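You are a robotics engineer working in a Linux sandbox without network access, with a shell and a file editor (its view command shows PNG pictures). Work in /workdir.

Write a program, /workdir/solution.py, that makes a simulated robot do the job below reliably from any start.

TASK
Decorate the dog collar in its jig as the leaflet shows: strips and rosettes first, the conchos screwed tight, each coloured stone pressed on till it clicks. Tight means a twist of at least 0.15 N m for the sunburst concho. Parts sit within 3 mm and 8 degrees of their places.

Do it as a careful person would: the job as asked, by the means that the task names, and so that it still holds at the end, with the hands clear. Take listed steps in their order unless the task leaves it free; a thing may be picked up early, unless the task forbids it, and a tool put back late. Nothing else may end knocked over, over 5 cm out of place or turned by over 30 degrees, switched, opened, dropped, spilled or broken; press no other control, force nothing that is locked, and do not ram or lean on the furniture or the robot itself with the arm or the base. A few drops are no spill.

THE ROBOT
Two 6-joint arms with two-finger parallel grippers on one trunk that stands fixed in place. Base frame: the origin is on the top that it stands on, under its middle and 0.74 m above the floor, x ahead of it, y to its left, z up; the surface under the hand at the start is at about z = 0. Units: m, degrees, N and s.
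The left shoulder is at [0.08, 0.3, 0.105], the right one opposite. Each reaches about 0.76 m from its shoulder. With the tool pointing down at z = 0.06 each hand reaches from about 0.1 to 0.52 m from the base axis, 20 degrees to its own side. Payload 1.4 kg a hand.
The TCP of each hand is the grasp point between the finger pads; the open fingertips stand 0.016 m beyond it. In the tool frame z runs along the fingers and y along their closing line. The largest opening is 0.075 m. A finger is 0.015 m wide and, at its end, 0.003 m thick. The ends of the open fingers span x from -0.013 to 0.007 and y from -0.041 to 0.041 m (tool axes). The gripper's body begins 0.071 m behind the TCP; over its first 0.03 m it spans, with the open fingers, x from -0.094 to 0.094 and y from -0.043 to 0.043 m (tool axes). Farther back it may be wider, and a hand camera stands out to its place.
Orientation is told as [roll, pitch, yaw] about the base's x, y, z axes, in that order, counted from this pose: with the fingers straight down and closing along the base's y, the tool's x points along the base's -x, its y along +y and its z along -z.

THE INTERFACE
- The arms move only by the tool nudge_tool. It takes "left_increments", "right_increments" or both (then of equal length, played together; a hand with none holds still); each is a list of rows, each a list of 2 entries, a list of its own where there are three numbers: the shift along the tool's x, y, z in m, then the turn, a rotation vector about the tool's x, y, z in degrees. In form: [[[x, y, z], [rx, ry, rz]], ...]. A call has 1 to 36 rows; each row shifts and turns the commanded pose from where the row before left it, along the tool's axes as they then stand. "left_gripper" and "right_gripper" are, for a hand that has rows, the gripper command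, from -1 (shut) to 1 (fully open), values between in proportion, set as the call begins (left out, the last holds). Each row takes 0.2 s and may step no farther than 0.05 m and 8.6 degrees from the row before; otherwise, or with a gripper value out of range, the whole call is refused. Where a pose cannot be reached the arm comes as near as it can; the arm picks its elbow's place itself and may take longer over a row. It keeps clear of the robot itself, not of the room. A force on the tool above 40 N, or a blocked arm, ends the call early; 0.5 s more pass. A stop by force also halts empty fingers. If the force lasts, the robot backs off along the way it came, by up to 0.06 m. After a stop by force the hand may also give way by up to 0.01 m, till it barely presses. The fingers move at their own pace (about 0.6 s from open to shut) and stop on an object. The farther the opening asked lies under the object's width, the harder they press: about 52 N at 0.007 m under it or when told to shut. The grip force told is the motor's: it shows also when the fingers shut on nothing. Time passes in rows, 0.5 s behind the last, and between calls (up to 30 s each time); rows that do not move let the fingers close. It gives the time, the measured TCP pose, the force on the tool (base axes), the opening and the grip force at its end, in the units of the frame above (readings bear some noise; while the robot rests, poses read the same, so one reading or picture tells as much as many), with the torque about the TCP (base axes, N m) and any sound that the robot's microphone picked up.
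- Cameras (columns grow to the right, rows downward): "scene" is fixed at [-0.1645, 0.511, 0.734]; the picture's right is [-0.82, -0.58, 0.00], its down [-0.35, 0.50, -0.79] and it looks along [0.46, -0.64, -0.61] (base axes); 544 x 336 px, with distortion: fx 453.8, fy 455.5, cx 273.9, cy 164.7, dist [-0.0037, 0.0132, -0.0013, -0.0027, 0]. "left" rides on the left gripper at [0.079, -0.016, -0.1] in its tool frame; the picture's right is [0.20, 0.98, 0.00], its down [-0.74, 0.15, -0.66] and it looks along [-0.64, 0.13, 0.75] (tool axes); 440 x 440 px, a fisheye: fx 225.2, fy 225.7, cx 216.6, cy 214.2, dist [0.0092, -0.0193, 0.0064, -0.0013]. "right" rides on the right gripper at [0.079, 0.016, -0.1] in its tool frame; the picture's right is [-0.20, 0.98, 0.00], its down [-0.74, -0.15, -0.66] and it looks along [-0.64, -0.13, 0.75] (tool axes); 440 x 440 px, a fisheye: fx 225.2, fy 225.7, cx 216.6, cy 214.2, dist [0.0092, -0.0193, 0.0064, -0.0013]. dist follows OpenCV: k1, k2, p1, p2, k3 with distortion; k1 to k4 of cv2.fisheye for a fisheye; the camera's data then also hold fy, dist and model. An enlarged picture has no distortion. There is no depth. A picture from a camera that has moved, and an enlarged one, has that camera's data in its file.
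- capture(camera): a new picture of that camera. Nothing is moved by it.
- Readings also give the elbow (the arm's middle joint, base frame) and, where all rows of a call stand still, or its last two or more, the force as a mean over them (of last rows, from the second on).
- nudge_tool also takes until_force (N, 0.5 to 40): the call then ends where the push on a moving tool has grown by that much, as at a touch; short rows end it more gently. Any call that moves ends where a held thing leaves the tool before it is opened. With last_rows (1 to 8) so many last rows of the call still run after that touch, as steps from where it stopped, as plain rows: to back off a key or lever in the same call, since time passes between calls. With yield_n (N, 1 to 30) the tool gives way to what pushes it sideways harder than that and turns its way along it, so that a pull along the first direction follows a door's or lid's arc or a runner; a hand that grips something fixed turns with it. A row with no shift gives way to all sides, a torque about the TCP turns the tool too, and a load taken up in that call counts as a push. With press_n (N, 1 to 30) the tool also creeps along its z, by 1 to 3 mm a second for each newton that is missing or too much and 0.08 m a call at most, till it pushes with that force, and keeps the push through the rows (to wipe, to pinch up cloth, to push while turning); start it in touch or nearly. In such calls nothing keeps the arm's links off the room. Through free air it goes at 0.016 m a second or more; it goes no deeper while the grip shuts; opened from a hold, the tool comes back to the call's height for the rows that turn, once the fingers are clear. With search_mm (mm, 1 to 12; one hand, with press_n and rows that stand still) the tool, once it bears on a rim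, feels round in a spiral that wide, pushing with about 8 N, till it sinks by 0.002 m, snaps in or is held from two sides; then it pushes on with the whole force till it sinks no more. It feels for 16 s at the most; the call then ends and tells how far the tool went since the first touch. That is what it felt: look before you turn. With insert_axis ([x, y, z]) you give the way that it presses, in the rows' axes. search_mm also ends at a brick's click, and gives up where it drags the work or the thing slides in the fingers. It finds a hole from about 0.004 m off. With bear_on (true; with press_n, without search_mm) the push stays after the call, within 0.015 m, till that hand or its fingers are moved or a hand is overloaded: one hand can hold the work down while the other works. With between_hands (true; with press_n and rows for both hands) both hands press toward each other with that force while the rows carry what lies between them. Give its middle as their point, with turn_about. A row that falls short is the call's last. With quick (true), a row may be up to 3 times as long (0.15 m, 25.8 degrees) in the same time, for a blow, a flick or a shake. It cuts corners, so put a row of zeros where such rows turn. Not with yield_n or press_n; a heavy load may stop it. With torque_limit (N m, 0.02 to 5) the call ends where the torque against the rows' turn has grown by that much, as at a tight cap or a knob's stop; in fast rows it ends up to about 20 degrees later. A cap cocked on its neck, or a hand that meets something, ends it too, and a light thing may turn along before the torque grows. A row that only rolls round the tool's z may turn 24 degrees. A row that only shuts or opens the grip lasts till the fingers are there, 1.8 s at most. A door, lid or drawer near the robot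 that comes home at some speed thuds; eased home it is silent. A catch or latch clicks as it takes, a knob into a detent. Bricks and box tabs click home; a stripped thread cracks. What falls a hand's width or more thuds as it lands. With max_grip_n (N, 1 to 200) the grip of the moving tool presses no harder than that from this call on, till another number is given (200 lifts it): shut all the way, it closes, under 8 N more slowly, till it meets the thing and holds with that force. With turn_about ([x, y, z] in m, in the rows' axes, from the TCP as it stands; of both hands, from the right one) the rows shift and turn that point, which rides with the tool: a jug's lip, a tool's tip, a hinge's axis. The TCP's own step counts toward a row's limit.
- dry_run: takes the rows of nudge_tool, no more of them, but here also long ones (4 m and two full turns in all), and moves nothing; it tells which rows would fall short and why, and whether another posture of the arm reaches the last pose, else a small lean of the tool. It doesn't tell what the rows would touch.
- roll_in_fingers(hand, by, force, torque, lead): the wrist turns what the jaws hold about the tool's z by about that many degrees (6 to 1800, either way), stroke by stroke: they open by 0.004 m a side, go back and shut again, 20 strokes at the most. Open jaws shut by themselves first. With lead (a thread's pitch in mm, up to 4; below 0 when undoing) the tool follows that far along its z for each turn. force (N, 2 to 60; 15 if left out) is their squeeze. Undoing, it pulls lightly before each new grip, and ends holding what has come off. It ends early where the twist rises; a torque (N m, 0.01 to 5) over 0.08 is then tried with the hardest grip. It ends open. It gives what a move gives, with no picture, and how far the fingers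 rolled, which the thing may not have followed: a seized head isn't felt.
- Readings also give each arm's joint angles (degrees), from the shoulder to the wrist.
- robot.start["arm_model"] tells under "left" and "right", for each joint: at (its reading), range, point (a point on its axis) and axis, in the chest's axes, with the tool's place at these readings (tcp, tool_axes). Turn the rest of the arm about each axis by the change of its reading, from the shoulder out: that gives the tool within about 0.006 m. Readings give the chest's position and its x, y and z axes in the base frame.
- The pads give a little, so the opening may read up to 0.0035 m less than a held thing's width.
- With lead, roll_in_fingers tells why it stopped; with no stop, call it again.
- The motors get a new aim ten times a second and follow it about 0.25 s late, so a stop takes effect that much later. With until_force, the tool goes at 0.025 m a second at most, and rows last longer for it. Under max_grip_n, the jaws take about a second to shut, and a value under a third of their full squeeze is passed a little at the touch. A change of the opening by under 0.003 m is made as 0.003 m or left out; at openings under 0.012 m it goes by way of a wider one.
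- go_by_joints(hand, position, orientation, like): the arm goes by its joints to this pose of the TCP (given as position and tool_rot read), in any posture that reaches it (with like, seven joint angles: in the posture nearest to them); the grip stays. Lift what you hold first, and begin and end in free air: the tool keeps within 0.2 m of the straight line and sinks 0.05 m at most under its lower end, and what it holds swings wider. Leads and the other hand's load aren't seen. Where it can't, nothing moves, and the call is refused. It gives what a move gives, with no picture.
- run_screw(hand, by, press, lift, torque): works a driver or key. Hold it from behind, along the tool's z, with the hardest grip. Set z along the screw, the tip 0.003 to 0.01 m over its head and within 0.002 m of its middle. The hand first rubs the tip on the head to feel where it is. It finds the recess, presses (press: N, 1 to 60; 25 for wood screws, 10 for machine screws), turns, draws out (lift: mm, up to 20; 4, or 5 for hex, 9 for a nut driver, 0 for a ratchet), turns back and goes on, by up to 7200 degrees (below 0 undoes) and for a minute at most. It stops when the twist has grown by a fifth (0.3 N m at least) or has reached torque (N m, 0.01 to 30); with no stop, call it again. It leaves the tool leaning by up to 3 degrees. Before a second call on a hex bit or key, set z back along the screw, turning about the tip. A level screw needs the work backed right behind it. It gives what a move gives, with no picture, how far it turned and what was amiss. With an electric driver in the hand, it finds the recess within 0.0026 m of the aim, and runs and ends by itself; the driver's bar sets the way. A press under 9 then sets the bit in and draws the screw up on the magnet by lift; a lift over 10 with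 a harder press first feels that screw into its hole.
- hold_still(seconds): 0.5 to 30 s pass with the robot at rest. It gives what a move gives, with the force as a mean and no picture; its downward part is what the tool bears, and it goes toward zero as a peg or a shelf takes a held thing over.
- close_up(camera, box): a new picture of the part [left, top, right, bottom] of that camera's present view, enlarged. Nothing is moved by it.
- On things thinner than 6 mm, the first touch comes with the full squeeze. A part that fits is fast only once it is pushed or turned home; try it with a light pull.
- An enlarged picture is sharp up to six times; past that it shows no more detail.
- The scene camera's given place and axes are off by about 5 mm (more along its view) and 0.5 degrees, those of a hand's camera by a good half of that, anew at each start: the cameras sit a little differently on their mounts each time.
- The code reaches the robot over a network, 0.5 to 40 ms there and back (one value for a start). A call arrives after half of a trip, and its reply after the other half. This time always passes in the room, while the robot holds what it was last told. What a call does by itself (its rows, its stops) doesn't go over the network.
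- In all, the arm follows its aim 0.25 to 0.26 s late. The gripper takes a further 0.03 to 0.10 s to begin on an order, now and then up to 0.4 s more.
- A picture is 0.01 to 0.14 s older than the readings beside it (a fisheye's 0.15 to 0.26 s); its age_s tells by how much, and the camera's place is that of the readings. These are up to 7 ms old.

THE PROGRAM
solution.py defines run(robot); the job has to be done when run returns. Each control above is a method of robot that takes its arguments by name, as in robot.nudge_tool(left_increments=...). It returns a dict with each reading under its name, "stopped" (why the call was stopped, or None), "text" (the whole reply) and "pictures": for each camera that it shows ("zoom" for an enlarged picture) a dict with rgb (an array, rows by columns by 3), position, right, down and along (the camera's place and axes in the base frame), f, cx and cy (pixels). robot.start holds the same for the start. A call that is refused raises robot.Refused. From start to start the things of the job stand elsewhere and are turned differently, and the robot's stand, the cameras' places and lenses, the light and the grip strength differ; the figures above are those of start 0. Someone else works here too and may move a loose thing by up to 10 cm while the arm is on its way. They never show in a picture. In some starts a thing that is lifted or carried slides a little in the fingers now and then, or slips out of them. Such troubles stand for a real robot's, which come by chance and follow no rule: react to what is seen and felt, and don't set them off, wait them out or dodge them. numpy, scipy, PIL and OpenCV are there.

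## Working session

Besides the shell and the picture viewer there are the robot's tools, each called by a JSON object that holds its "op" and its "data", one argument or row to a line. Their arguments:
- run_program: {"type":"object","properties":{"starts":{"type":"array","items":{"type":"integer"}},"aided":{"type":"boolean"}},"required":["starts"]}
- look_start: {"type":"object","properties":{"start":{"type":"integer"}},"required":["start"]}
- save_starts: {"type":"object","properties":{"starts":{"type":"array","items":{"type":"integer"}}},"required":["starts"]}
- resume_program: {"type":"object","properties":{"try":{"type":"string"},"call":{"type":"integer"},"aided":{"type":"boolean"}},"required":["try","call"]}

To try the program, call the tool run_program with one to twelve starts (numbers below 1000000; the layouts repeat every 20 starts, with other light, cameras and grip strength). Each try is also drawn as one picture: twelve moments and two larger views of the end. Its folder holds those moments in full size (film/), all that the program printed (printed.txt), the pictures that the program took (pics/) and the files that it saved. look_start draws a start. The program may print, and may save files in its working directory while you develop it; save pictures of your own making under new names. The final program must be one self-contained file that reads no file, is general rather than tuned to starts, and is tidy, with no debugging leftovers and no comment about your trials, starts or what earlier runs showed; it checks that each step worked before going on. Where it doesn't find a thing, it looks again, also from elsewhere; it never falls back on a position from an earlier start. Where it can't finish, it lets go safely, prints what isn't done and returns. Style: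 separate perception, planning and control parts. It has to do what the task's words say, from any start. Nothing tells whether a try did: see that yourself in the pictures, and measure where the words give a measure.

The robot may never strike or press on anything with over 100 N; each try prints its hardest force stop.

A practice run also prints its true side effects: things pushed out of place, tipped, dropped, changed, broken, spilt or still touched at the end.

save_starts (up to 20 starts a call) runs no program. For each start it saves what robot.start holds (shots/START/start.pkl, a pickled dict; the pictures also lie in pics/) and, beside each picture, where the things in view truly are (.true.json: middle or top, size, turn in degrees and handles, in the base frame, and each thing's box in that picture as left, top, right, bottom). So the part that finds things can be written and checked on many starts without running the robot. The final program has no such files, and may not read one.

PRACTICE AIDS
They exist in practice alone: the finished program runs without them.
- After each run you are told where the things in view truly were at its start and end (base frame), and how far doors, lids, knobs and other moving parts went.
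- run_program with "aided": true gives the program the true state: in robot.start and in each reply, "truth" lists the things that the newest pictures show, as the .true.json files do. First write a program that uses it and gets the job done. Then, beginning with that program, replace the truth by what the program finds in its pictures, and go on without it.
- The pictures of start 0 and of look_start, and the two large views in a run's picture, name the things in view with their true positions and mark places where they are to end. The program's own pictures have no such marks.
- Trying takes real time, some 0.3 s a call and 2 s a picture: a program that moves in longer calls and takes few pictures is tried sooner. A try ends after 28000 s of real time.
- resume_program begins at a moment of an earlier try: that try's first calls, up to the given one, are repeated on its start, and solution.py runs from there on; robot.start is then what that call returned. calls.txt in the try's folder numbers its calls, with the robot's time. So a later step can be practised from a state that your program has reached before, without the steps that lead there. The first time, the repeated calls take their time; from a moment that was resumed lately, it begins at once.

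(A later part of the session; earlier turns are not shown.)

```bash
cd /workdir && ls && wc src/*.py && cat build.sh && ls runs 2>/dev/null | tail -20
```

```text
build.sh
dev
looks.pkl
mont.py
pics
runs
shots
solution.py
src
start0
truth20.txt
verbose.txt
   223    957   8294 src/a_base.py
   442   2671  21412 src/b_shapes.py
   357   2004  17670 src/c_picture.py
   415   2575  21407 src/d_parts.py
   372   2402  19412 src/e_plan.py
   228   1109  10662 src/f_hand.py
   396   1939  18200 src/g_job.py
  2433  13657 117057 total
#!/bin/bash
cd /workdir; cat src/[a-z]_*.py "$@" > solution.py; python3 -c "import solution"
020_start79
020_start80
020_start81
021_start62
021_start63
021_start80
021_start81
022_start80
023_start49
023_start53
023_start55
023_start62
023_start63
023_start65
023_start66
023_start68
023_start72
023_start74
023_start79
023_start80
```

```bash
cd /workdir && cat src/e_plan.py
```

```text
# ======================================================================================
# Planning
# ======================================================================================

def cheapest(options, further_cost, limit):
    """The (cost, option) that costs least with its further cost, which is found only at need.

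    further_cost(option, allowance) gives that cost and the option as it is to be told.
    """
    best = (limit, None)
    for cost, option in sorted(options, key=lambda pair: pair[0]):
        if cost >= best[0]:
            break
        more, option = further_cost(option, best[0] - cost)
        if cost + more < best[0]:
            best = (cost + more, option)
    return best


def tool_axes(yaw, pitch=0.0, roll=0.0):
    """Fingers down, turned about the vertical, then about the closing line and across it."""
    return rotation(yaw * UP) @ rotation([0, pitch, 0]) @ rotation([roll, 0, 0]) @ TOOL_DOWN


def tool_yaw(tool):
    return yaw_of(tool @ pose(axes=TOOL_DOWN))


def is_near(tool, other, angle):
    """Whether the one pose is about over the other and turned from it by less than the angle."""
    step = difference(tool, other)
    return np.linalg.norm(step[:2]) < 0.015 and np.linalg.norm(step[3:]) < angle


def between_pads(held):
    """The part as the pads will hold it: midway between them and square to them."""
    frame, across = held.frame, np.array([0.0, 1.0, 0.0])
    square = turn_onto(frame[:3, 2], frame[:3, 2] * (1 - across))
    if held.shape.name == "strip":
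        square = turn_onto(frame[:3, 0], across * np.sign(frame[1, 0]))
    twist = np.r_[-held.middle * across, rotation_vector(square)]
    return Part(held.shape, motion(twist, held.middle) @ frame, held.misses)


@dataclass
class Grasp:
    """A way to take a part; grip is the part's pose in the tool's frame."""

    hand: object
    part: Part
    grip: np.ndarray
    opening: float

    @property
    def tool(self):
        return self.part.frame @ inverse(self.grip)


class Planner:
    """Chooses grasps, places and routes that the arms reach and that keep clear of things.

    A cost of 1 is a small drawback, one of 10 as bad as putting a part down in between.
    """

    CRUISE, LANE, SPARE = 0.075, 0.09, 5 * MM
    MOST_TILT = 12 * DEG
    PITCHES = np.array([0, 6, -6, 12, -12, 20, -20, 28, -28, 35, -35, 40, -40, 44, -44]) * DEG
    # The leaflets lean back behind the board; nothing of them stands before this plane.
    LEAFLET = (np.array([0.24, 0.0, 0.0]), unit([-1.0, 0.0, 0.58]))
    # How far the fingertips reach past the middle of a part's wall, the best first.
    DEPTHS = {"stone": (0.6, -0.2, -1.0), "concho": (0.8, -0.2, -1.2),
              "rosette": (2.0, 1.2, 0.6), "strip": (1.5, 1.0, 0.6)}

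    def __init__(self, scene, hands):
        self.scene, self.hands = scene, hands
        self.working, self.balked = hands[0], []

    # ---- what a pose costs

    def heading(self, hand, point):
        return unit((point - apply(hand.model.base, hand.chain.points[0])) * [1, 1, 0])

    def crowding(self, hand, joints):
        """The cost of coming near the leaflets, the other hand and the robot's own body."""
        tool, told = hand.model.tool(joints), hand.chain.forward(joints)
        wrist = apply(tool, Gripper.WRIST)
        bulk = np.vstack([apply(tool, np.vstack([Gripper.PALM, Gripper.CAMERA, Gripper.TIP * UP])),
                          wrist + 0.08 * self.heading(hand, wrist)])
        leaflet = ((bulk - self.LEAFLET[0]) @ self.LEAFLET[1]).min()
        idle = next(other for other in self.hands if other is not hand)
        aside = self.parking(idle) if idle is self.working else idle.tool
        other = Gripper.BODY.distance(apply(inverse(aside), bulk)).min()
        foot = hand.chain.points[0, :2]
        palm = apply(told, Gripper.skin(0.04))[:, :2]
        lens = apply(told, hand.model.mount[:3, 3])[:2]
        body = min(np.linalg.norm(palm[:-1] - foot, axis=1).min() - 0.052,
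                   np.linalg.norm(lens - foot) - 0.09, np.linalg.norm(palm, axis=1).min() - 0.055)
        lacks = [(6 * MM - leaflet) / (5 * MM), (0.05 - other) / (6 * MM), (5 * MM - body) / (2 * MM)]
        return (np.maximum(lacks, 0.0) ** 2).sum()

    def reach_cost(self, hand, tool, rise):
        """The cost of the arm's postures from this pose to one that much higher."""
        joints = hand.model.joints_for(tool)
        above = None if joints is None else hand.model.joints_for(shifted(tool, rise * UP), joints)
        margin = -1 if above is None else min(hand.chain.margin(joints), hand.chain.margin(above))
        if margin < 1.5 * DEG:
            return np.inf
        balks = sum(owner is hand and is_near(tool, goal, 30 * DEG) for owner, goal in self.balked)
        return max(0.0, 2 - margin / (3 * DEG)) + self.crowding(hand, joints) + 6 * balks

    def touch_cost(self, tool, openings, solids):
        """The cost of the hand's coming near these low things; above them it may come nearer."""
        points = apply(tool, np.vstack([Gripper.skin(opening) for opening in openings]))
        points = points[points[:, 2] < 0.04]
        both = np.vstack([points, points + 3 * MM * UP])
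        gaps = np.min([solid.distance(both) for solid in solids], axis=0) / MM
        return 8 * max(0.0, 0.3 - gaps.min()) + 0.6 * max(0.0, 3.3 - gaps[len(points):].min()) ** 2

    def hiding_cost(self, hand, tool, part, solids):
        """The cost of things' standing between the hand's camera and the part."""
        eye = apply(tool, hand.model.mount[:3, 3])
        points = part.middle + circle(0.7 * part.shape.RADIUS, 2 * MM, 8)
        hidden = [solid.hides(eye, points, 0.0) for solid in solids if solid.top > points[0, 2]]
        return 25 * np.any(hidden, axis=0).mean() ** 2 if hidden else 0.0

    def solids_near(self, point, **which):
        return [solid for solid in self.scene.solids(**which) if solid.distance(point[None])[0] < 0.15]

    # ---- grasps

    def grip_for(self, shape, axes, depth, offset=0.0, along=0.0):
        """The pose in the tool's frame of a part whose axes there are given."""
        lower_edge = max(0.0, shape.RADIUS * abs(axes[1, 2]) - shape.WAIST + 1.5 * MM)
        point = np.array([offset, 0, Gripper.TIP - depth * MM - lower_edge])
        return pose(point, axes) @ pose([0, -along, -shape.WAIST])

    def usual_grip(self, shape):
        turn = rotation(np.pi / 2 * UP) if shape.name == "strip" else np.eye(3)
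        return self.grip_for(shape, TOOL_DOWN @ turn, self.DEPTHS[shape.name][0])

    def approaches(self, hand, part, seat_yaws):
        """The tool's orientations that grip the part by its wall, each with its own cost.

        The hand can be at the part's seat with these yaws; the less it has to turn, the better.
        """
        axis, strip = part.frame[:3, 2], part.shape.name == "strip"
        across = part.frame[:3, 0] if strip else np.cross(UP, axis)
        first = np.arctan2(-across[0], across[1]) if strip or np.linalg.norm(across) > 0.1 else 0.0
        for yaw in wrapped(first + np.arange(0, 360, 180 if strip else 15) * DEG):
            aligned = np.arctan2(axis @ rotation(yaw * UP)[:, 0], axis[2])
            turn = (min(np.abs(wrapped(seat_yaws - yaw)), default=0.0)
                    + 0.3 * abs(wrapped(yaw - tool_yaw(hand.tool))))
            rolls = (0, -0.1, 0.1) + (-0.25, 0.25, -0.4, 0.4) * strip
            for pitch, roll in product([*self.PITCHES, np.clip(aligned, -0.7, 0.7)], rolls):
                axes = tool_axes(yaw, pitch, roll)
                skew, tilt = abs(axes[:, 1] @ axis), abs(wrapped(aligned - pitch))
                if skew > (0.4 if strip else 0.2):
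                    continue
                cost = (0.5 * (pitch / (20 * DEG)) ** 2 + 100 * skew ** 2 + 5 * abs(roll)
                        + 0.3 * (yaw / (90 * DEG)) ** 2 + turn)
                if len(seat_yaws) and tilt < self.MOST_TILT:
                    cost += 1.5 * (tilt / self.MOST_TILT) ** 2
                else:
                    cost += 10 + tilt / (20 * DEG) + max(0.0, tilt - 70 * DEG) / (3 * DEG)
                cost += sum(1 + 3 * (name == hand.name and np.trace(missed.T @ axes) > 2.85)
                            for name, missed in part.misses)
                yield cost, axes

    def best_grip(self, hand, part, axes, solids, allowance):
        """The cost and the grasp at this orientation whose fingers have the most room."""
        shape, width = part.shape, 2 * part.shape.RADIUS
        shifts = ([(0, along * MM) for along in (0, -8, 8, -16, 16, -24, 24)] if shape.name == "strip"
                  else [(offset * MM, 0) for offset in (0, -2.5, 2.5)])
        options = [(0.8 * rank + abs(offset) / (2.5 * MM) + abs(along) / (25 * MM) + narrow,
                    (depth, offset, along, width + spare))
                   for (rank, depth), (offset, along), (narrow, spare) in product(
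                       enumerate(self.DEPTHS[shape.name]), shifts, ((0, 10 * MM), (0.8, 6 * MM)))]

        def touch(option, _):
            grip = self.grip_for(shape, axes.T @ part.frame[:3, :3], *option[:3])
            grasp = Grasp(hand, part, grip, option[3])
            return self.touch_cost(grasp.tool, (grasp.opening, width), solids), grasp

        return cheapest(options, touch, allowance)

    def grasp(self, seat, inertia=0.0):
        """The best grasp at a known part that suits the seat, or None.

        inertia is the cost of any grasp for which the working hand has to go elsewhere.
        """
        options, solids, usual = [], {}, self.usual_grip(seat.shape)
        at_seat = {hand: np.array([tool_yaw(self.holding(usual, seat, yaw, seat.height))
                                   for _, yaw in self.seatings(hand, usual, seat)])
                   for hand in self.hands}
        parts = [part for part in self.scene.loose if part.shape.name == seat.shape.name
                 and (part.shape.colour == seat.shape.colour
                      or part.shape.name == "stone" and part.tilt > 100 * DEG)]
        for part in [part for part in parts if self.scene.is_on(part, seat)] or parts:
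            solids[part] = self.solids_near(part.middle, without=part)
            for hand in self.hands:
                far = np.linalg.norm(apply(inverse(hand.model.base), part.middle)[:2]
                                     - hand.chain.points[0, :2])
                way = np.linalg.norm(part.middle - hand.tool[:3, 3]) + abs(part.middle[1] - seat.y)
                options += [(cost + 2 * way + 20 * max(0.0, far - 0.36), (hand, part, axes))
                            for cost, axes in self.approaches(hand, part, at_seat[hand]) if far < 0.56]

        def further_cost(option, allowance):
            hand, part, axes = option
            tool = pose(part.middle - (Gripper.TIP + 2 * MM) * axes[:, 2], axes)
            reach = self.reach_cost(hand, tool, part.shape.HEIGHT + 5 * MM)
            if reach < allowance and part.shape.name in ("stone", "concho"):
                reach += self.hiding_cost(hand, tool, part, solids[part])
            if not (hand is self.working and is_near(tool, hand.tool, 30 * DEG)):
                reach += inertia
            touch, grasp = self.best_grip(hand, part, axes, solids[part], allowance - reach)
            return (np.inf, None) if grasp is None else (reach + touch, grasp)

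        self.last_cost, grasp = cheapest(options, further_cost, 90)
        return grasp

    # ---- places

    def holding(self, grip, seat, yaw, height):
        """The tool's pose that holds the part over the seat, turned by yaw from its own turn."""
        place = self.scene.seated(seat).frame
        return place @ pose((height - seat.height) * UP, rotation(yaw * UP)) @ inverse(grip)

    def seatings(self, hand, grip, seat):
        """The part's yaws on the seat that the hand can hold, with their costs, anticlockwise."""
        shape = seat.shape
        if angle_between(grip[:3, 2], -UP) > self.MOST_TILT + 4 * DEG:
            return []
        level = self.holding(grip, seat, 0.0, seat.height)
        ahead = yaw_of(pose(axes=turn_onto([1, 0, 0], self.heading(hand, level[:3, 3]))))
        step = shape.period if shape.name in ("strip", "rosette") else 15 * DEG
        middle = np.round((ahead - tool_yaw(level)) / step)
        solids, found = self.solids_near(level[:3, 3]), []
        for yaw in (middle + np.arange(-np.ceil(2 / step), np.ceil(2 / step) + 1)) * step:
            tool = self.holding(grip, seat, yaw, seat.height + 1 * MM)
            cost = self.reach_cost(hand, tool, seat.entry - seat.height + 5 * MM)
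            cost += self.touch_cost(tool, (2 * shape.RADIUS + self.SPARE,), solids)
            if cost < 25 and abs(yaw + tool_yaw(level) - ahead) < 2.2:
                found.append((cost, yaw))
        return found

    def seating(self, hand, seat):
        """The yaw at which to set the held part on its seat, or None."""
        grip = hand.held.frame
        if seat.shape.name == "concho":
            sweep = self.sweep(hand, grip, seat)
            return sweep and sweep[0]

        def turning(yaw):
            turn = tool_yaw(self.holding(grip, seat, yaw, seat.height))
            return abs(wrapped(turn - tool_yaw(hand.tool))) + 0.3 * abs(turn)

        found = [(cost + turning(yaw), yaw) for cost, yaw in self.seatings(hand, grip, seat)]
        return min(found)[1] if found else None

    def sweep(self, hand, grip, seat):
        """The first and last yaw of the longest clockwise stroke about the seat, or None."""
        runs = []
        for cost, yaw in self.seatings(hand, grip, seat):
            if cost < 3:
                joined = runs and yaw - runs[-1][0] < 16 * DEG
                runs.append((yaw, runs[-1][1] if joined else yaw))
        return max(runs, key=lambda run: run[0] - run[1], default=None)

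    def resting_place(self, hand, seat):
        """The tool's pose that sets the held part down, as upright as may be, for the seat."""
        held, scene = hand.held, self.scene
        usual = self.usual_grip(held.shape)
        takers = [other for other in self.hands
                  if self.seatings(other, self.usual_grip(seat.shape), seat)] or self.hands
        on_board = level_grid((0.08, 0.16), (-0.24, 0.23), 0.02, Bench.BOARD[2]).reshape(-1, 3)
        beside = level_grid((0.08, 0.16), (0.03, 0.09), 0.02, 0.0).reshape(-1, 3)
        spots = np.vstack([on_board, beside + [0, Bench.BOARD[1][1], 0],
                           beside * [1, -1, 1] + [0, Bench.BOARD[1][0], 0]])
        length = np.outer(np.linspace(-1, 1, 9), [0, held.shape.SPAN - held.shape.RADIUS, 0])
        turns = []
        for turn, pitch in product(np.arange(-180, 180, 22.5) * DEG, self.PITCHES):
            axes = tool_axes(tool_yaw(hand.tool) + turn, pitch)
            part = Part(held.shape, pose(axes=axes) @ held.frame)
            if held.shape.name != "strip" or abs(part.frame[1, 1]) > 0.9:
                cost = part.tilt / (6 * DEG) + 0.5 * (pitch / (20 * DEG)) ** 2 + 0.5 * abs(turn)
                turns.append((cost, (axes, part)))
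        least = min(cost for cost, _ in turns)
        turns = [(cost - least, turn) for cost, turn in turns]

        def crowded(spot):
            room = min(solid.distance(spot + length + 3 * MM * UP).min() for solid in scene.solids()
                       if solid.top > spot[2] + 1 * MM) - held.shape.RADIUS
            return (max(0.0, 0.02 - room) / (5 * MM)) ** 2

        def best_turn(spot, allowance):
            solids = self.solids_near(spot)
            taking = min(self.reach_cost(taker, shifted(pose(axes=rotation(yaw * UP)) @ inverse(usual), spot),
                                         0.03) for taker in takers for yaw in (0, np.pi))

            def cost_of(turn, _):
                axes, part = turn
                under = np.r_[part.middle[:2], part.solid.corners[:, 2].min()]
                tool = pose(spot - under, axes)
                cost = self.touch_cost(shifted(tool, 1 * MM * UP), (2 * held.shape.RADIUS + self.SPARE,),
                                       solids)
                return cost + self.reach_cost(hand, tool, 0.02), tool

            cost, tool = cheapest(turns, cost_of, allowance - taking)
            return (np.inf, None) if tool is None else (cost + taking, tool)

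        options = [(crowded(spot) + 3 * np.linalg.norm(spot - hand.tool[:3, 3]) + abs(spot[1] - seat.y),
                    spot) for spot in spots]
        self.last_cost, tool = cheapest(options, best_turn, 40)
        return tool

    # ---- routes and views

    def reachable(self, hand, tool):
        """The pose, leant outward as far as the arm needs to reach it; None if that fails."""
        axis = np.cross(self.heading(hand, tool[:3, 3]), UP)
        for lean in np.arange(0, 45, 3) * DEG:
            leant = pose(tool[:3, 3], rotation(lean * axis) @ tool[:3, :3])
            joints = hand.model.joints_for(leant)
            if joints is not None and hand.chain.margin(joints) > 1 * DEG:
                return leant
        return None

    def route(self, hand, goal):
        """The poses by way of which the hand goes to the goal; None if it can't."""
        def raised(tool):
            return shifted(tool, max(0.0, self.CRUISE - tool[2, 3]) * UP)

        def in_lane(tool):
            place = np.r_[self.LANE, raised(tool)[1:3, 3]]
            swing = turn_onto(self.heading(hand, tool[:3, 3]), self.heading(hand, place))
            return pose(place, swing @ rotation(tool_yaw(tool) * UP) @ TOOL_DOWN)

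        def cost_of(tools, _):
            tools = [self.reachable(hand, tool) for tool in tools]
            if any(tool is None for tool in tools):
                return np.inf, None
            postures = [hand.joints]
            for tool in tools:
                postures += hand.chain.ramp(postures[-1], hand.model.joints_for(tool))
            return max(self.crowding(hand, joints) for joints in postures), tools

        start = hand.tool
        options = [(0.5 * len(lanes), [raised(start), *map(in_lane, lanes), raised(goal), goal])
                   for lanes in ((), (start,), (goal,), (start, goal))]
        if is_near(goal, start, 20 * DEG):
            options.append((-0.1, [goal]))
        return cheapest(options, cost_of, np.inf)[1]

    def views(self, round_number):
        """Hands and poses from which all of the table is seen; each round looks from elsewhere."""
        aside, nearer = ((0, 0), (0.045, 0.025), (-0.035, -0.02), (0.02, 0.05))[round_number % 4]
        places = ([(0.13, y) for y in (-0.275, -0.165, -0.055, 0.055, 0.165, 0.275)]
                  + [(0.035, y) for y in (0.24, 0.08, -0.08, -0.24)])
        for x, y in places:
            tool = pose([x - nearer, y + aside, 0.15], tool_axes(0.0, -3 * DEG))
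            hand = self.hands[int(apply(inverse(self.hands[0].model.base), tool[:3, 3])[1] > 0)]
            for yaw in (0.0, 60 * DEG, -60 * DEG):
                view = self.reachable(hand, tool @ pose(axes=rotation(yaw * UP)))
                if view is not None and self.crowding(hand, hand.model.joints_for(view)) < 6:
                    yield hand, view
                    break

    def parking(self, hand):
        place = apply(hand.model.base, np.r_[0.25, 1.2 * hand.chain.points[0, 1], 0.14])
        return pose([place[0], np.clip(place[1], -0.37, 0.47), 0.14], TOOL_DOWN)
```

```bash
cd /workdir && cat src/g_job.py
```

```text
class Job:
    """Does the leaflet's steps in their order, one hand at a time."""

    PASSES, STROKES = 14, 30
    SQUEEZE = {"strip": 15, "rosette": 15, "concho": 25, "stone": 200}
    # Where, in millimetres along the tool's x and y, a hole tries for its pin in turn.
    DIPS = ((0, 0), (0, 0), (0.9, 0), (-0.9, 0), (0, 0.8), (0, -0.8), (1.7, 0), (-1.7, 0))
    # The twist, as it reads with the wrist's friction, that tells of a concho's bearing on
    # its rosette, and the twist that it is tightened to.
    SNUG, TIGHT = 0.13, 0.33

    def __init__(self, robot):
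        self.robot, self.seats = robot, leaflet_steps()
        bench = self.find_bench()
        self.hands = [Hand(robot, name, bench) for name in HANDS]
        self.scene = Scene(nearest_x=0.112 - bench[0, 3])
        self.planner = Planner(self.scene, self.hands)
        self.rounds, self.doubted, self.abandoned = 0, None, []

    @property
    def hand(self):
        return self.planner.working

    def find_bench(self):
        for attempt in range(4):
            reply = self.robot.capture(camera="scene") if attempt else self.robot.start
            picture = Picture(reply["pictures"]["scene"])
            bench, score = find_bench(Look([picture], picture.stated_pose))
            if score > 0.25:
                return bench
        raise Hopeless("the jig isn't in view")

    # ---- moving and looking

    def go(self, hand, tool):
        """Takes the hand to the pose, after the other one has made way."""
        if self.hand is not hand:
            self.go(self.hand, self.planner.parking(self.hand))
        self.planner.working = hand
        route = self.planner.route(hand, tool)
        if route is None or not hand.travel(*route):
            self.planner.balked.append((hand, tool))
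            raise Trouble(f"the {hand.name} hand didn't get to its goal")

    def look(self, close_up=None):
        return self.hand.look(self.scene.landmarks, close_up)

    def take_in(self, look, sure=None):
        self.scene.update(look, partial(self.hand.enlarge, look), sure)

    def survey(self):
        """Shows each hand's camera the bench and its own fingers, and finds the parts."""
        views = list(self.planner.views(0))
        for hand in self.hands:
            with suppress(Trouble, self.robot.Refused):
                hand.jump(shifted(hand.tool, [-0.03, 0, 0]))
            fingers = []
            for view in [view for owner, view in views if owner is hand]:
                with suppress(Trouble):
                    self.go(hand, view)
                look = self.look()
                if len(fingers) < 3:
                    fingers.append(hand.finger_pictures())
                if look.fit:
                    self.take_in(look)
            mount = fit_mount(fingers, hand.opening, hand.model.mount)
            if mount is not None:
                hand.model.mount = mount
            self.look()

    def search(self, seat):
        """Looks over the table till a part for the seat is found; gives a grasp at it."""
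        for _ in range(3):
            self.rounds += 1
            views = list(self.planner.views(self.rounds))
            while views:
                hand, view = views.pop(int(np.argmin([np.linalg.norm(
                    view[:2, 3] - self.hand.tool[:2, 3]) + (hand is not self.hand) for hand, view in views])))
                self.go(hand, view)
                self.take_in(self.look())
                grasp = self.planner.grasp(seat)
                if grasp:
                    return grasp
        raise Hopeless(f"no {seat.shape.colour} {seat.shape.name} was found within reach")

    # ---- taking a part and putting it down

    def approach(self, seat):
        """Brings a hand over a part for the seat that it sees there; gives the grasp."""
        seen = None
        for tries in range(8):
            inertia = 3.0 * (tries - 1) if seen else 0.0
            grasp = self.planner.grasp(seat, inertia) or self.search(seat)
            hover = shifted(grasp.tool, 0.025 * UP)
            if grasp.part is seen and grasp.hand is self.hand and is_near(hover, self.hand.tool, 35 * DEG):
                return grasp
            self.go(grasp.hand, hover)
            self.hand.set_opening(grasp.opening)
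            look = self.look(grasp.part.close_up)
            seen = grasp.part if self.scene.refresh(look, grasp.part) else None
            self.take_in(look, seen)
        raise Trouble(f"no {seat.shape.name} stayed in sight")

    def take(self, grasp):
        """Shuts the fingers on the part, which they hover over."""
        hand, part = grasp.hand, grasp.part
        part.misses.append((hand.name, grasp.tool[:3, :3]))
        if abs(hand.opening - grasp.opening) > 2 * MM:
            hand.set_opening(grasp.opening)
        tips = apply(grasp.tool, Gripper.skin(grasp.opening))[:, 2].min()
        hand.settle(shifted(grasp.tool, (min(part.solid.top - tips, 14 * MM) + 3 * MM) * UP))
        before = part.frame
        if not self.scene.refresh(self.look(part.close_up), part):
            raise Trouble(f"the {part.shape.name} is no longer under the hand")
        moved = part.middle - Part(part.shape, before).middle
        tipped = angle_between(part.frame[:3, 2], before[:3, 2])
        if np.linalg.norm(moved) > 4 * MM or tipped > (12 if part.tilt < 60 * DEG else 20) * DEG:
            raise Trouble(f"the {part.shape.name} doesn't lie as it seemed to")
        tool = grasp.tool if part.shape.name == "strip" else shifted(before @ inverse(grasp.grip), moved)
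        short = hand.lower(shifted(tool, -0.3 * MM * UP))
        if short > part.shape.WAIST + 1 * MM:
            raise Trouble(f"the fingers didn't get down beside the {part.shape.name}")
        hand.shut(self.SQUEEZE[part.shape.name])
        if not hand.has(part.shape):
            raise Trouble(f"the fingers missed the {part.shape.name}")
        part.misses.pop()
        self.scene.loose.remove(part)
        # The pads draw the part in a little; fingers that stayed short stand on its floor.
        drawn = shifted(part.frame, max(1 * MM, short - 1 * MM) * UP)
        hand.held = between_pads(Part(part.shape, inverse(hand.tool) @ drawn, part.misses))

    def check_held(self, look):
        """Finds the part in the fingers anew, as it may have slid."""
        hand = self.hand
        held = hand.has(hand.held.shape) and find_held(
            Look(look.pictures, hand.model.mount, hand.blockers()), hand.held)
        if not held:
            raise Trouble(f"the {hand.held.shape.name} isn't in the fingers as it was")
        hand.held.frame = held.frame

    def let_go(self, shape):
        """Opens the fingers a little wider than the part, and lifts them clear of it."""
        self.hand.held = None
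        self.hand.set_opening(max(2 * shape.RADIUS + Planner.SPARE, self.hand.opening))
        self.hand.rise(0.027)

    def put_down(self, seat):
        """Sets the held part on a free place from which it can be taken for the seat."""
        hand = self.hand
        tool = self.planner.resting_place(hand, seat)
        if tool is None:
            raise Trouble(f"there is no free place for the {hand.held.shape.name}")
        floor = (Part(hand.held.shape, tool @ hand.held.frame)).solid.corners[:, 2].min()
        self.go(hand, shifted(tool, 0.015 * UP))
        look = self.look(hand.carried.close_up)
        with suppress(Trouble):
            self.check_held(look)
        lowest = Part(hand.held.shape, tool @ hand.held.frame).solid.corners[:, 2].min()
        hand.lower(shifted(tool, (floor - lowest - 0.3 * MM) * UP))
        part = hand.carried
        self.scene.loose.append(part)
        self.let_go(part.shape)
        look = self.look(part.close_up)
        self.take_in(look, part if self.scene.refresh(look, part) else None)

    # ---- setting a part on its seat

    def sight(self, seat):
        """Finds the collar and the held part anew; gives the look and the part's place on it."""
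        part = self.hand.carried
        look = self.look((part.middle - 5 * MM * UP, max(part.shape.SPAN + 8 * MM, 0.033)))
        self.check_held(look)
        self.scene.find_collar(look, seat.y)
        return look, apply(inverse(self.scene.collar_pose), self.hand.carried.frame[:3, 3])

    def held_yaw(self, seat):
        """The yaw of the held part on the seat: a strip's is that of the pins."""
        yaw = yaw_of(inverse(self.scene.seated(seat).frame) @ self.hand.carried.frame)
        return yaw - wrapped(yaw, np.pi) if seat.shape.name == "strip" else yaw

    def holding(self, seat, height):
        return self.planner.holding(self.hand.held.frame, seat, self.held_yaw(seat), height)

    def thread(self, seat, yaw):
        """Lowers the held part onto the seat's pin."""
        hand = self.hand
        self.go(hand, self.planner.holding(hand.held.frame, seat, yaw, seat.entry + 0.015))
        look, _ = self.sight(seat)
        if seat.base and not self.scene.find_on(look, seat.base):
            self.doubted = seat.base
            raise Trouble(f"{seat.base} isn't seen in its place")
        other = self.scene.find_on(look, seat) if seat.shape.name in ("concho", "stone") else None
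        if other:
            self.scene.note(other)
            raise Trouble(f"a {seat.shape.name} is on the pin already")
        depth = seat.threaded + (-1.2 if seat.base else 0.3) * MM
        for aside in self.DIPS:
            hand.settle(self.holding(seat, seat.entry + 2.5 * MM))
            self.sight(seat)
            hand.glide(self.holding(seat, depth) @ pose(np.r_[aside, 0] * MM))
            _, place = self.sight(seat)
            if np.hypot(place[0], place[1] - seat.y) < 2 * MM and place[2] < (seat.threaded + seat.entry) / 2:
                return
            hand.glide(shifted(hand.tool, (seat.entry + 2.5 * MM - place[2]) * UP))
        raise Trouble(f"the {seat.shape.name} didn't find its pin")

    def snap(self, seat):
        """Presses the held stone home, harder and harder till it clicks."""
        hand = self.hand
        hand.glide(self.holding(seat, seat.height))
        hand.press((15, 22, 30), lambda: hand.clicked)

    def stroke(self, seat, height, snug):
        """Turns the held concho clockwise as far as the wrist goes; gives the twist reached.

        The nearer its height is to the seat's, the more often the twist is read.
        """
        hand, grip = self.hand, self.hand.held.frame
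        sweep = self.planner.sweep(hand, grip, seat)
        if sweep is None:
            return 0.0
        middle = (sweep[0] + sweep[1]) / 2
        yaw, twist, firm = middle + wrapped(self.held_yaw(seat) - middle), 0.0, False
        stride = (120 if height > seat.height + 0.9 * MM else 15) * DEG
        while yaw > sweep[1] + 1 * DEG and twist < self.TIGHT:
            if snug and not firm:
                hand.shut(200)
                firm = True
            step = min(yaw - sweep[1], 4 * DEG if snug else stride)
            turns = np.linspace(yaw, yaw - step, max(4, int(step / (5 * DEG)) + 2))
            hand.follow([self.planner.holding(grip, seat, turn, height - 0.7 * MM) for turn in turns])
            yaw, twist = yaw - step, hand.twist
            snug = twist > self.SNUG
        hand.play([hand.joints] * 2)
        return twist

    def regrip(self, seat, yaw):
        """Lets go of the concho on its post and takes it again at that yaw; gives its height."""
        hand, grip = self.hand, self.planner.usual_grip(seat.shape)
        hand.held = None
        hand.set_opening(2 * seat.shape.RADIUS + 10 * MM)
        start = self.planner.holding(grip, seat, yaw, seat.height)
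        back = wrapped(tool_yaw(hand.tool) - tool_yaw(start) + 2.5) - 2.5
        clear = hand.tool[2, 3] - start[2, 3] + seat.height + 1.5 * MM
        hand.follow([self.planner.holding(grip, seat, yaw + turn, clear)
                     for turn in np.linspace(back, 0, int(abs(back) / (7 * DEG)) + 3)])
        part = self.inspect(seat)
        if part is None:
            raise Trouble("the concho isn't seen on its post")
        height = apply(inverse(self.scene.collar_pose), part.frame[:3, 3])[2]
        hand.settle(self.planner.holding(grip, seat, yaw, height), tries=1)
        hand.shut(self.SQUEEZE["concho"])
        if not hand.has(seat.shape):
            raise Trouble("the fingers missed the concho on its post")
        hand.held = Part(seat.shape, grip)
        return height

    def screw(self, seat):
        """Screws the held concho down, stroke by stroke; tells whether it came tight."""
        sweep = self.planner.sweep(self.hand, self.planner.usual_grip(seat.shape), seat)
        height = apply(inverse(self.scene.collar_pose), self.hand.carried.frame[:3, 3])[2]
        height, twist = min(height, seat.height + 2 * MM), 0.0
        for _ in range(self.STROKES if sweep else 0):
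            twist = self.stroke(seat, height, twist > self.SNUG)
            if twist >= self.TIGHT:
                return True
            height = self.regrip(seat, sweep[0])
        return False

    def inspect(self, seat):
        """Looks at the seat; gives the part that is on its pin, or None."""
        look = self.look((self.scene.seated(seat).middle, max(seat.shape.SPAN + 10 * MM, 0.033)))
        self.scene.find_collar(look, seat.y)
        return self.scene.find_on(look, seat)

    def fasten(self, seat):
        """Takes the part that is held on its pin home, lets go, and checks that it sits."""
        hand, name, misses = self.hand, seat.shape.name, self.hand.held.misses
        tight = name != "concho"
        with suppress(Trouble, self.robot.Refused):
            if name == "concho":
                tight = self.screw(seat)
            elif name == "stone":
                self.snap(seat)
        self.let_go(seat.shape)
        part = self.inspect(seat)
        low = part and (inverse(self.scene.seated(seat).frame) @ part.frame)[2, 3] < 1.5 * MM
        if not (hand.clicked if name == "stone" else tight and low):
            self.scene.note(Part(seat.shape, (part or self.scene.seated(seat)).frame, misses))
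            raise Trouble(f"the {name} doesn't sit yet")
        self.scene.filled.append(seat)
        hand.heard = ""

    # ---- the whole

    def work_on(self, seat):
        """Takes a part for the seat and either fastens it there or sets it down more handily."""
        grasp = self.approach(seat)
        hand, part = grasp.hand, grasp.part
        self.take(grasp)
        if not (seat.base and self.scene.is_on(part, seat)):
            hand.rise(0.021)
            hand.heard = ""
            suits = part.shape.colour == seat.shape.colour
            yaw = self.planner.seating(hand, seat) if suits else None
            if yaw is None:
                return self.put_down(seat)
            self.thread(seat, yaw)
        return self.fasten(seat)

    def recover(self, seat):
        """Frees the hand after a trouble, and looks at what has become of things."""
        hand = self.hand
        hand.play([hand.aim] * 5)
        if hand.held and not hand.has(hand.held.shape):
            hand.held = None
        if not hand.held:
            hand.set_opening(max(hand.opening + 5 * MM, 0.02))
        if hand.tool[2, 3] < Planner.CRUISE:
            hand.rise(0.027)
        clear = self.planner.reachable(hand, shifted(hand.tool, 5 * MM * UP))
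        with suppress(Trouble, self.robot.Refused):
            hand.jump(hand.tool if clear is None else clear)
        if hand.held:
            self.put_down(seat)
        else:
            self.take_in(self.look())
        if self.doubted:
            self.verify(self.doubted)

    def verify(self, seat):
        """Looks at a filled seat with empty fingers, and reopens it if its part is gone."""
        above = self.planner.holding(np.eye(4), seat, 0.0, 0.06)[:3, 3]
        for aside in (0.0, 0.015, -0.015):
            view = self.planner.reachable(self.hand, pose(above + [0.02, aside, 0], self.hand.tool[:3, :3]))
            if view is not None:
                self.go(self.hand, view)
                if self.inspect(seat):
                    self.doubted = None
                    return
        self.doubted = None
        self.scene.filled.remove(seat)

    @property
    def open_seats(self):
        return [seat for seat in self.seats if seat not in self.scene.filled]

    def abandon(self, seat):
        """Leaves a stone's seat as it is, as no later step needs it."""
        if seat.shape.name != "stone":
            raise Hopeless(f"{seat} couldn't be fitted")
        self.scene.loose = [part for part in self.scene.loose if not self.scene.is_on(part, seat)]
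        self.scene.filled.append(seat)
        self.abandoned.append(seat)

    def work(self):
        """Fills the seats in their order, with a limited number of passes for each."""
        passes, troubled = dict.fromkeys(self.seats, 0), False
        self.survey()
        while self.open_seats:
            seat = self.open_seats[0]
            passes[seat] += 1
            if passes[seat] > self.PASSES:
                self.abandon(seat)
                continue
            try:
                if troubled:
                    self.recover(seat)
                troubled = False
                self.work_on(self.open_seats[0])
            except (Trouble, self.robot.Refused) as trouble:
                print(f"{seat}: {trouble}; trying again")
                troubled = True

    def wind_up(self):
        """Sets down what is still held, and takes the hand clear of the bench."""
        for seat in (self.open_seats + self.abandoned)[:1]:
            with suppress(Trouble, self.robot.Refused):
                self.recover(seat)
        with suppress(Trouble, self.robot.Refused):
            self.go(self.hand, self.planner.parking(self.hand))


def run(robot):
    job = None
    try:
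        job = Job(robot)
        job.work()
    except Hopeless as reason:
        print(f"Giving up: {reason}.")
    if job:
        job.wind_up()
    undone = job.abandoned + job.open_seats if job else leaflet_steps()
    print("Not done: " + "; ".join(map(str, undone)) if undone else "The collar is decorated.")
```

```bash
cd /workdir && cat src/f_hand.py
```

```text
# ======================================================================================
# Control
# ======================================================================================

class Trouble(Exception):
    """A step didn't go as planned; it may be tried again."""


class Hopeless(Exception):
    """The job can't be carried on."""


class Hand:
    """One arm with its gripper and camera. Tool poses are true ones, in the bench frame.

    held is the part in the fingers, with its pose in the tool's frame.
    """

    # The angle by which friction holds each joint off its aim, and each joint's stiffness.
    SLACK = np.array([0.3, 0.8, 0.5, 0.62, 0.58, 0.42]) * DEG
    STIFFNESS = np.array([80.0, 80.0, 80.0, 10.0, 10.0, 10.0])
    MOST_ROWS = 36

    def __init__(self, robot, name, bench):
        self.robot, self.name = robot, name
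        self.chain = Chain(robot.start, name)
        self.heard, self.held = "", None
        self.read(robot.start)
        self.aim, self.bias = self.joints, np.zeros(6)
        self.commanded = self.chain.forward(self.aim)
        self.lens = Picture(robot.start["pictures"][name])
        mount = inverse(self.chain.forward(self.joints)) @ self.lens.stated_pose
        self.model = ArmModel(self.chain, inverse(bench), mount)

    # ---- readings

    def read(self, reply):
        told = Rotation.from_euler("xyz", reply[self.name + "_tool_rot"], degrees=True)
        rounded = np.array(reply[self.name + "_joint angles"])[Chain.JOINTS] * DEG
        exact = self.chain.backward(
            pose(reply[self.name + "_position"], told.as_matrix() @ TOOL_DOWN), rounded)
        self.joints = rounded if exact is None else exact
        self.opening = reply[self.name + "_opening"]
        self.heard += str(reply.get("heard") or "")
        self.reply = reply

    @property
    def tool(self):
        return self.model.tool(self.joints)

    def joints_for(self, tool, near=None):
        joints = self.model.joints_for(tool, self.joints if near is None else near)
        if joints is None or self.chain.margin(joints) < 0:
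            raise Trouble(f"the {self.name} hand can't reach a pose")
        return joints

    @property
    def twist(self):
        """The torque about the vertical that resists a clockwise turn."""
        return self.reply[self.name + "_ft_torque"][2]

    @property
    def clicked(self):
        """Whether a stone was heard to snap home, and not to pop off again."""
        return self.heard.rfind("snap") > self.heard.rfind("pop")

    @property
    def carried(self):
        return Part(self.held.shape, self.tool @ self.held.frame, self.held.misses)

    def has(self, shape):
        return -5 * MM < self.opening - 2 * shape.RADIUS < 2 * MM

    # ---- moves

    def jump(self, tool):
        """Goes to a nearby pose by the robot's own path, which fixes anew what the arm aims at."""
        aim = self.joints_for(tool)
        goal = self.chain.forward(aim)
        turn = Rotation.from_matrix(goal[:3, :3] @ TOOL_DOWN).as_euler("xyz", degrees=True)
        self.read(self.robot.go_by_joints(hand=self.name, position=goal[:3, 3].tolist(),
                                          orientation=turn.tolist()))
        self.aim, self.commanded = aim, goal

    def play(self, postures, **options):
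        """Aims the joints at these postures in turn, 0.2 s each."""
        for first in range(0, len(postures), self.MOST_ROWS):
            chunk = postures[first:first + self.MOST_ROWS]
            rows, commanded = [], self.commanded
            for joints in chunk:
                # The robot rounds the rows; each makes up for what the one before has lost.
                step = inverse(commanded) @ self.chain.forward(joints)
                shift, turn = step[:3, 3].round(4), (rotation_vector(step[:3, :3]) / DEG).round(2)
                commanded = commanded @ pose(shift, rotation(turn * DEG))
                rows.append([shift.tolist(), turn.tolist()])
            self.read(self.robot.nudge_tool(**{self.name + "_increments": rows}, **options))
            self.aim, self.commanded = chunk[-1], commanded
            if self.reply["stopped"]:
                self.aim, self.commanded = self.joints, self.chain.forward(self.joints)
                raise Trouble(f"the {self.name} hand was stopped: {self.reply['stopped']}")

    def travel(self, *tools, stride=0.03):
        """Goes through these poses; tells whether it got to the last."""
        postures = [self.aim]
        for tool in tools:
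            postures += self.chain.ramp(postures[-1], self.model.joints_for(tool), stride)
        self.play(postures[1:] + [postures[-1]])
        return np.linalg.norm(difference(tools[-1], self.tool)[:3]) < 0.02

    def rise(self, height):
        """Goes straight up, slowly, as far as the joints allow."""
        postures, start = [self.aim], self.model.tool(self.aim)
        for rise in np.arange(3 * MM, height + 1 * MM, 3 * MM):
            joints = self.model.joints_for(shifted(start, rise * UP), postures[-1])
            if joints is not None and self.chain.margin(joints) > 0:
                postures.append(joints)
        self.play(postures + [postures[-1]])

    def quiver(self, joints, strengths):
        """Swings of all joints across their slack that leave the tool's place nearly still."""
        swings = np.array(list(product((1, -1), repeat=6))[:32]) * self.SLACK
        shifts = swings @ self.model.jacobian(joints)[:3].T
        swing = swings[np.linalg.norm(shifts * [1, 1, 2], axis=1).argmin()]
        return np.outer(strengths * (-1) ** (np.arange(len(strengths)) // 2), swing)

    def shake_along(self, postures, swings=12):
        """Follows the postures with a quiver that ebbs at the last, so that friction can't hold."""
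        strengths = np.r_[np.full(len(postures), 1.7), np.repeat(np.linspace(1.7, 0.6, swings), 2), 0, 0]
        postures = np.vstack([postures, np.tile(postures[-1], (2 * swings + 2, 1))])
        self.play(postures + self.quiver(postures[-1], strengths))

    def settle(self, tool, tolerance=0.8 * MM, tries=2):
        """Brings the tool to a nearby pose in free air, as exactly as the joints allow."""
        goal = self.joints_for(tool)
        for _ in range(tries):
            self.shake_along(self.chain.ramp(self.aim, goal + self.bias, 5 * MM, 4 * DEG))
            self.bias = np.clip(self.bias + 0.4 * (goal - self.joints), -0.5 * DEG, 0.5 * DEG)
            error = np.linalg.norm(difference(tool, self.tool)[:3])
            if error < tolerance:
                break
            if error > 4 * MM:
                self.jump(tool)

    def glide(self, tool):
        """Creeps over to the pose, then up or down to it; a thing that is met can guide the hand."""
        level = shifted(tool, (self.model.tool(self.aim - self.bias) - tool)[2, 3] * UP)
        postures = [self.aim]
        for goal in (level, level, level, tool):
            postures += self.chain.ramp(postures[-1], self.joints_for(goal) + self.bias, 0.6 * MM, 1 * DEG)
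        self.shake_along(postures[1:])

    def lower(self, tool):
        """Glides down to the pose or onto what is in the way; gives how far above it that ends."""
        self.glide(tool)
        short = self.tool[2, 3] - tool[2, 3]
        if abs(short) > 1.1 * MM:
            self.glide(shifted(tool, -np.clip(short, -2 * MM, 2 * MM) * UP))
            short = self.tool[2, 3] - tool[2, 3]
        if short > 1.5 * MM:
            self.glide(shifted(tool, (short - 1 * MM) * UP))
        return short

    def follow(self, tools):
        """Passes through closely spaced poses, each joint leading by its slack."""
        postures = [self.joints]
        for tool in tools:
            postures.append(self.joints_for(tool, postures[-1]))
        postures = np.array(postures[1:])
        lead = 0.8 * self.SLACK * np.clip(np.gradient(postures, axis=0) / (0.1 * DEG), -1, 1)
        self.play([*(postures + lead)[1:], postures[-1] + lead[-1]])

    def press(self, forces, done):
        """Pushes down with each of these forces in turn till done() holds, and eases off."""
        rest, last = self.aim, 0.0
        per_newton = -self.model.jacobian(self.joints)[2] / self.STIFFNESS
        for force in forces:
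            if not done():
                self.shake_along(rest + np.outer(np.linspace(last, force, 8), per_newton), 4)
                last = force
        self.play(np.linspace(self.aim, self.joints + 2 * per_newton, 5)[1:])

    def set_opening(self, opening, **options):
        command = float(np.clip(2 * opening / Gripper.FULL_OPENING - 1, -1, 1))
        self.play([self.aim] * 5, **{self.name + "_gripper": command}, **options)

    def shut(self, force):
        self.set_opening(0.0, max_grip_n=force)
        self.play([self.aim] * 4)

    # ---- pictures

    def blockers(self):
        frame = inverse(self.model.mount)
        return [(solid, frame) for solid in Gripper.fingers(self.opening) + [Gripper.BODY]]

    def zoom(self, camera, point, radius):
        """An enlarged picture of a ball about the point, for the camera at that pose."""
        local = apply(inverse(camera), point)
        size = float(self.lens.size.min())
        half = np.clip(self.lens.focal[0] * radius / np.linalg.norm(local), size / 12, size / 4)
        middle = np.clip(self.lens.project(local), half, size - half)
        box = np.r_[middle - half, middle + half].tolist()
        return Picture(self.robot.close_up(camera=self.name, box=box)["pictures"]["zoom"])

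    def look(self, landmarks, close_up=None):
        """Takes a wide picture, maybe an enlarged one too, and finds where the camera is."""
        tool, blockers = self.tool, self.blockers()
        camera = tool @ self.model.mount
        pictures = [Picture(self.robot.capture(camera=self.name)["pictures"][self.name])]
        if close_up:
            pictures.append(self.zoom(camera, *close_up))
        if self.held:
            blockers.append((self.held.shape.solid, inverse(self.model.mount) @ self.held.frame))
        look = Look(pictures, camera, blockers)
        look.fit = locate_camera(look, tool[:3, 3], self.model.uncertainty(self.joints), landmarks)
        if look.fit:
            self.model.learn(self.joints, look.camera, look.fit.information)
        return look

    def enlarge(self, look, point, radius):
        return Look([look.pictures[0], self.zoom(look.camera, point, radius)], look.camera,
                    look.blockers)

    def finger_pictures(self):
        return [self.zoom(self.model.mount, np.array([0, side * self.opening / 2, 3 * MM]), 0.026)
                for side in (-1, 1)]
```

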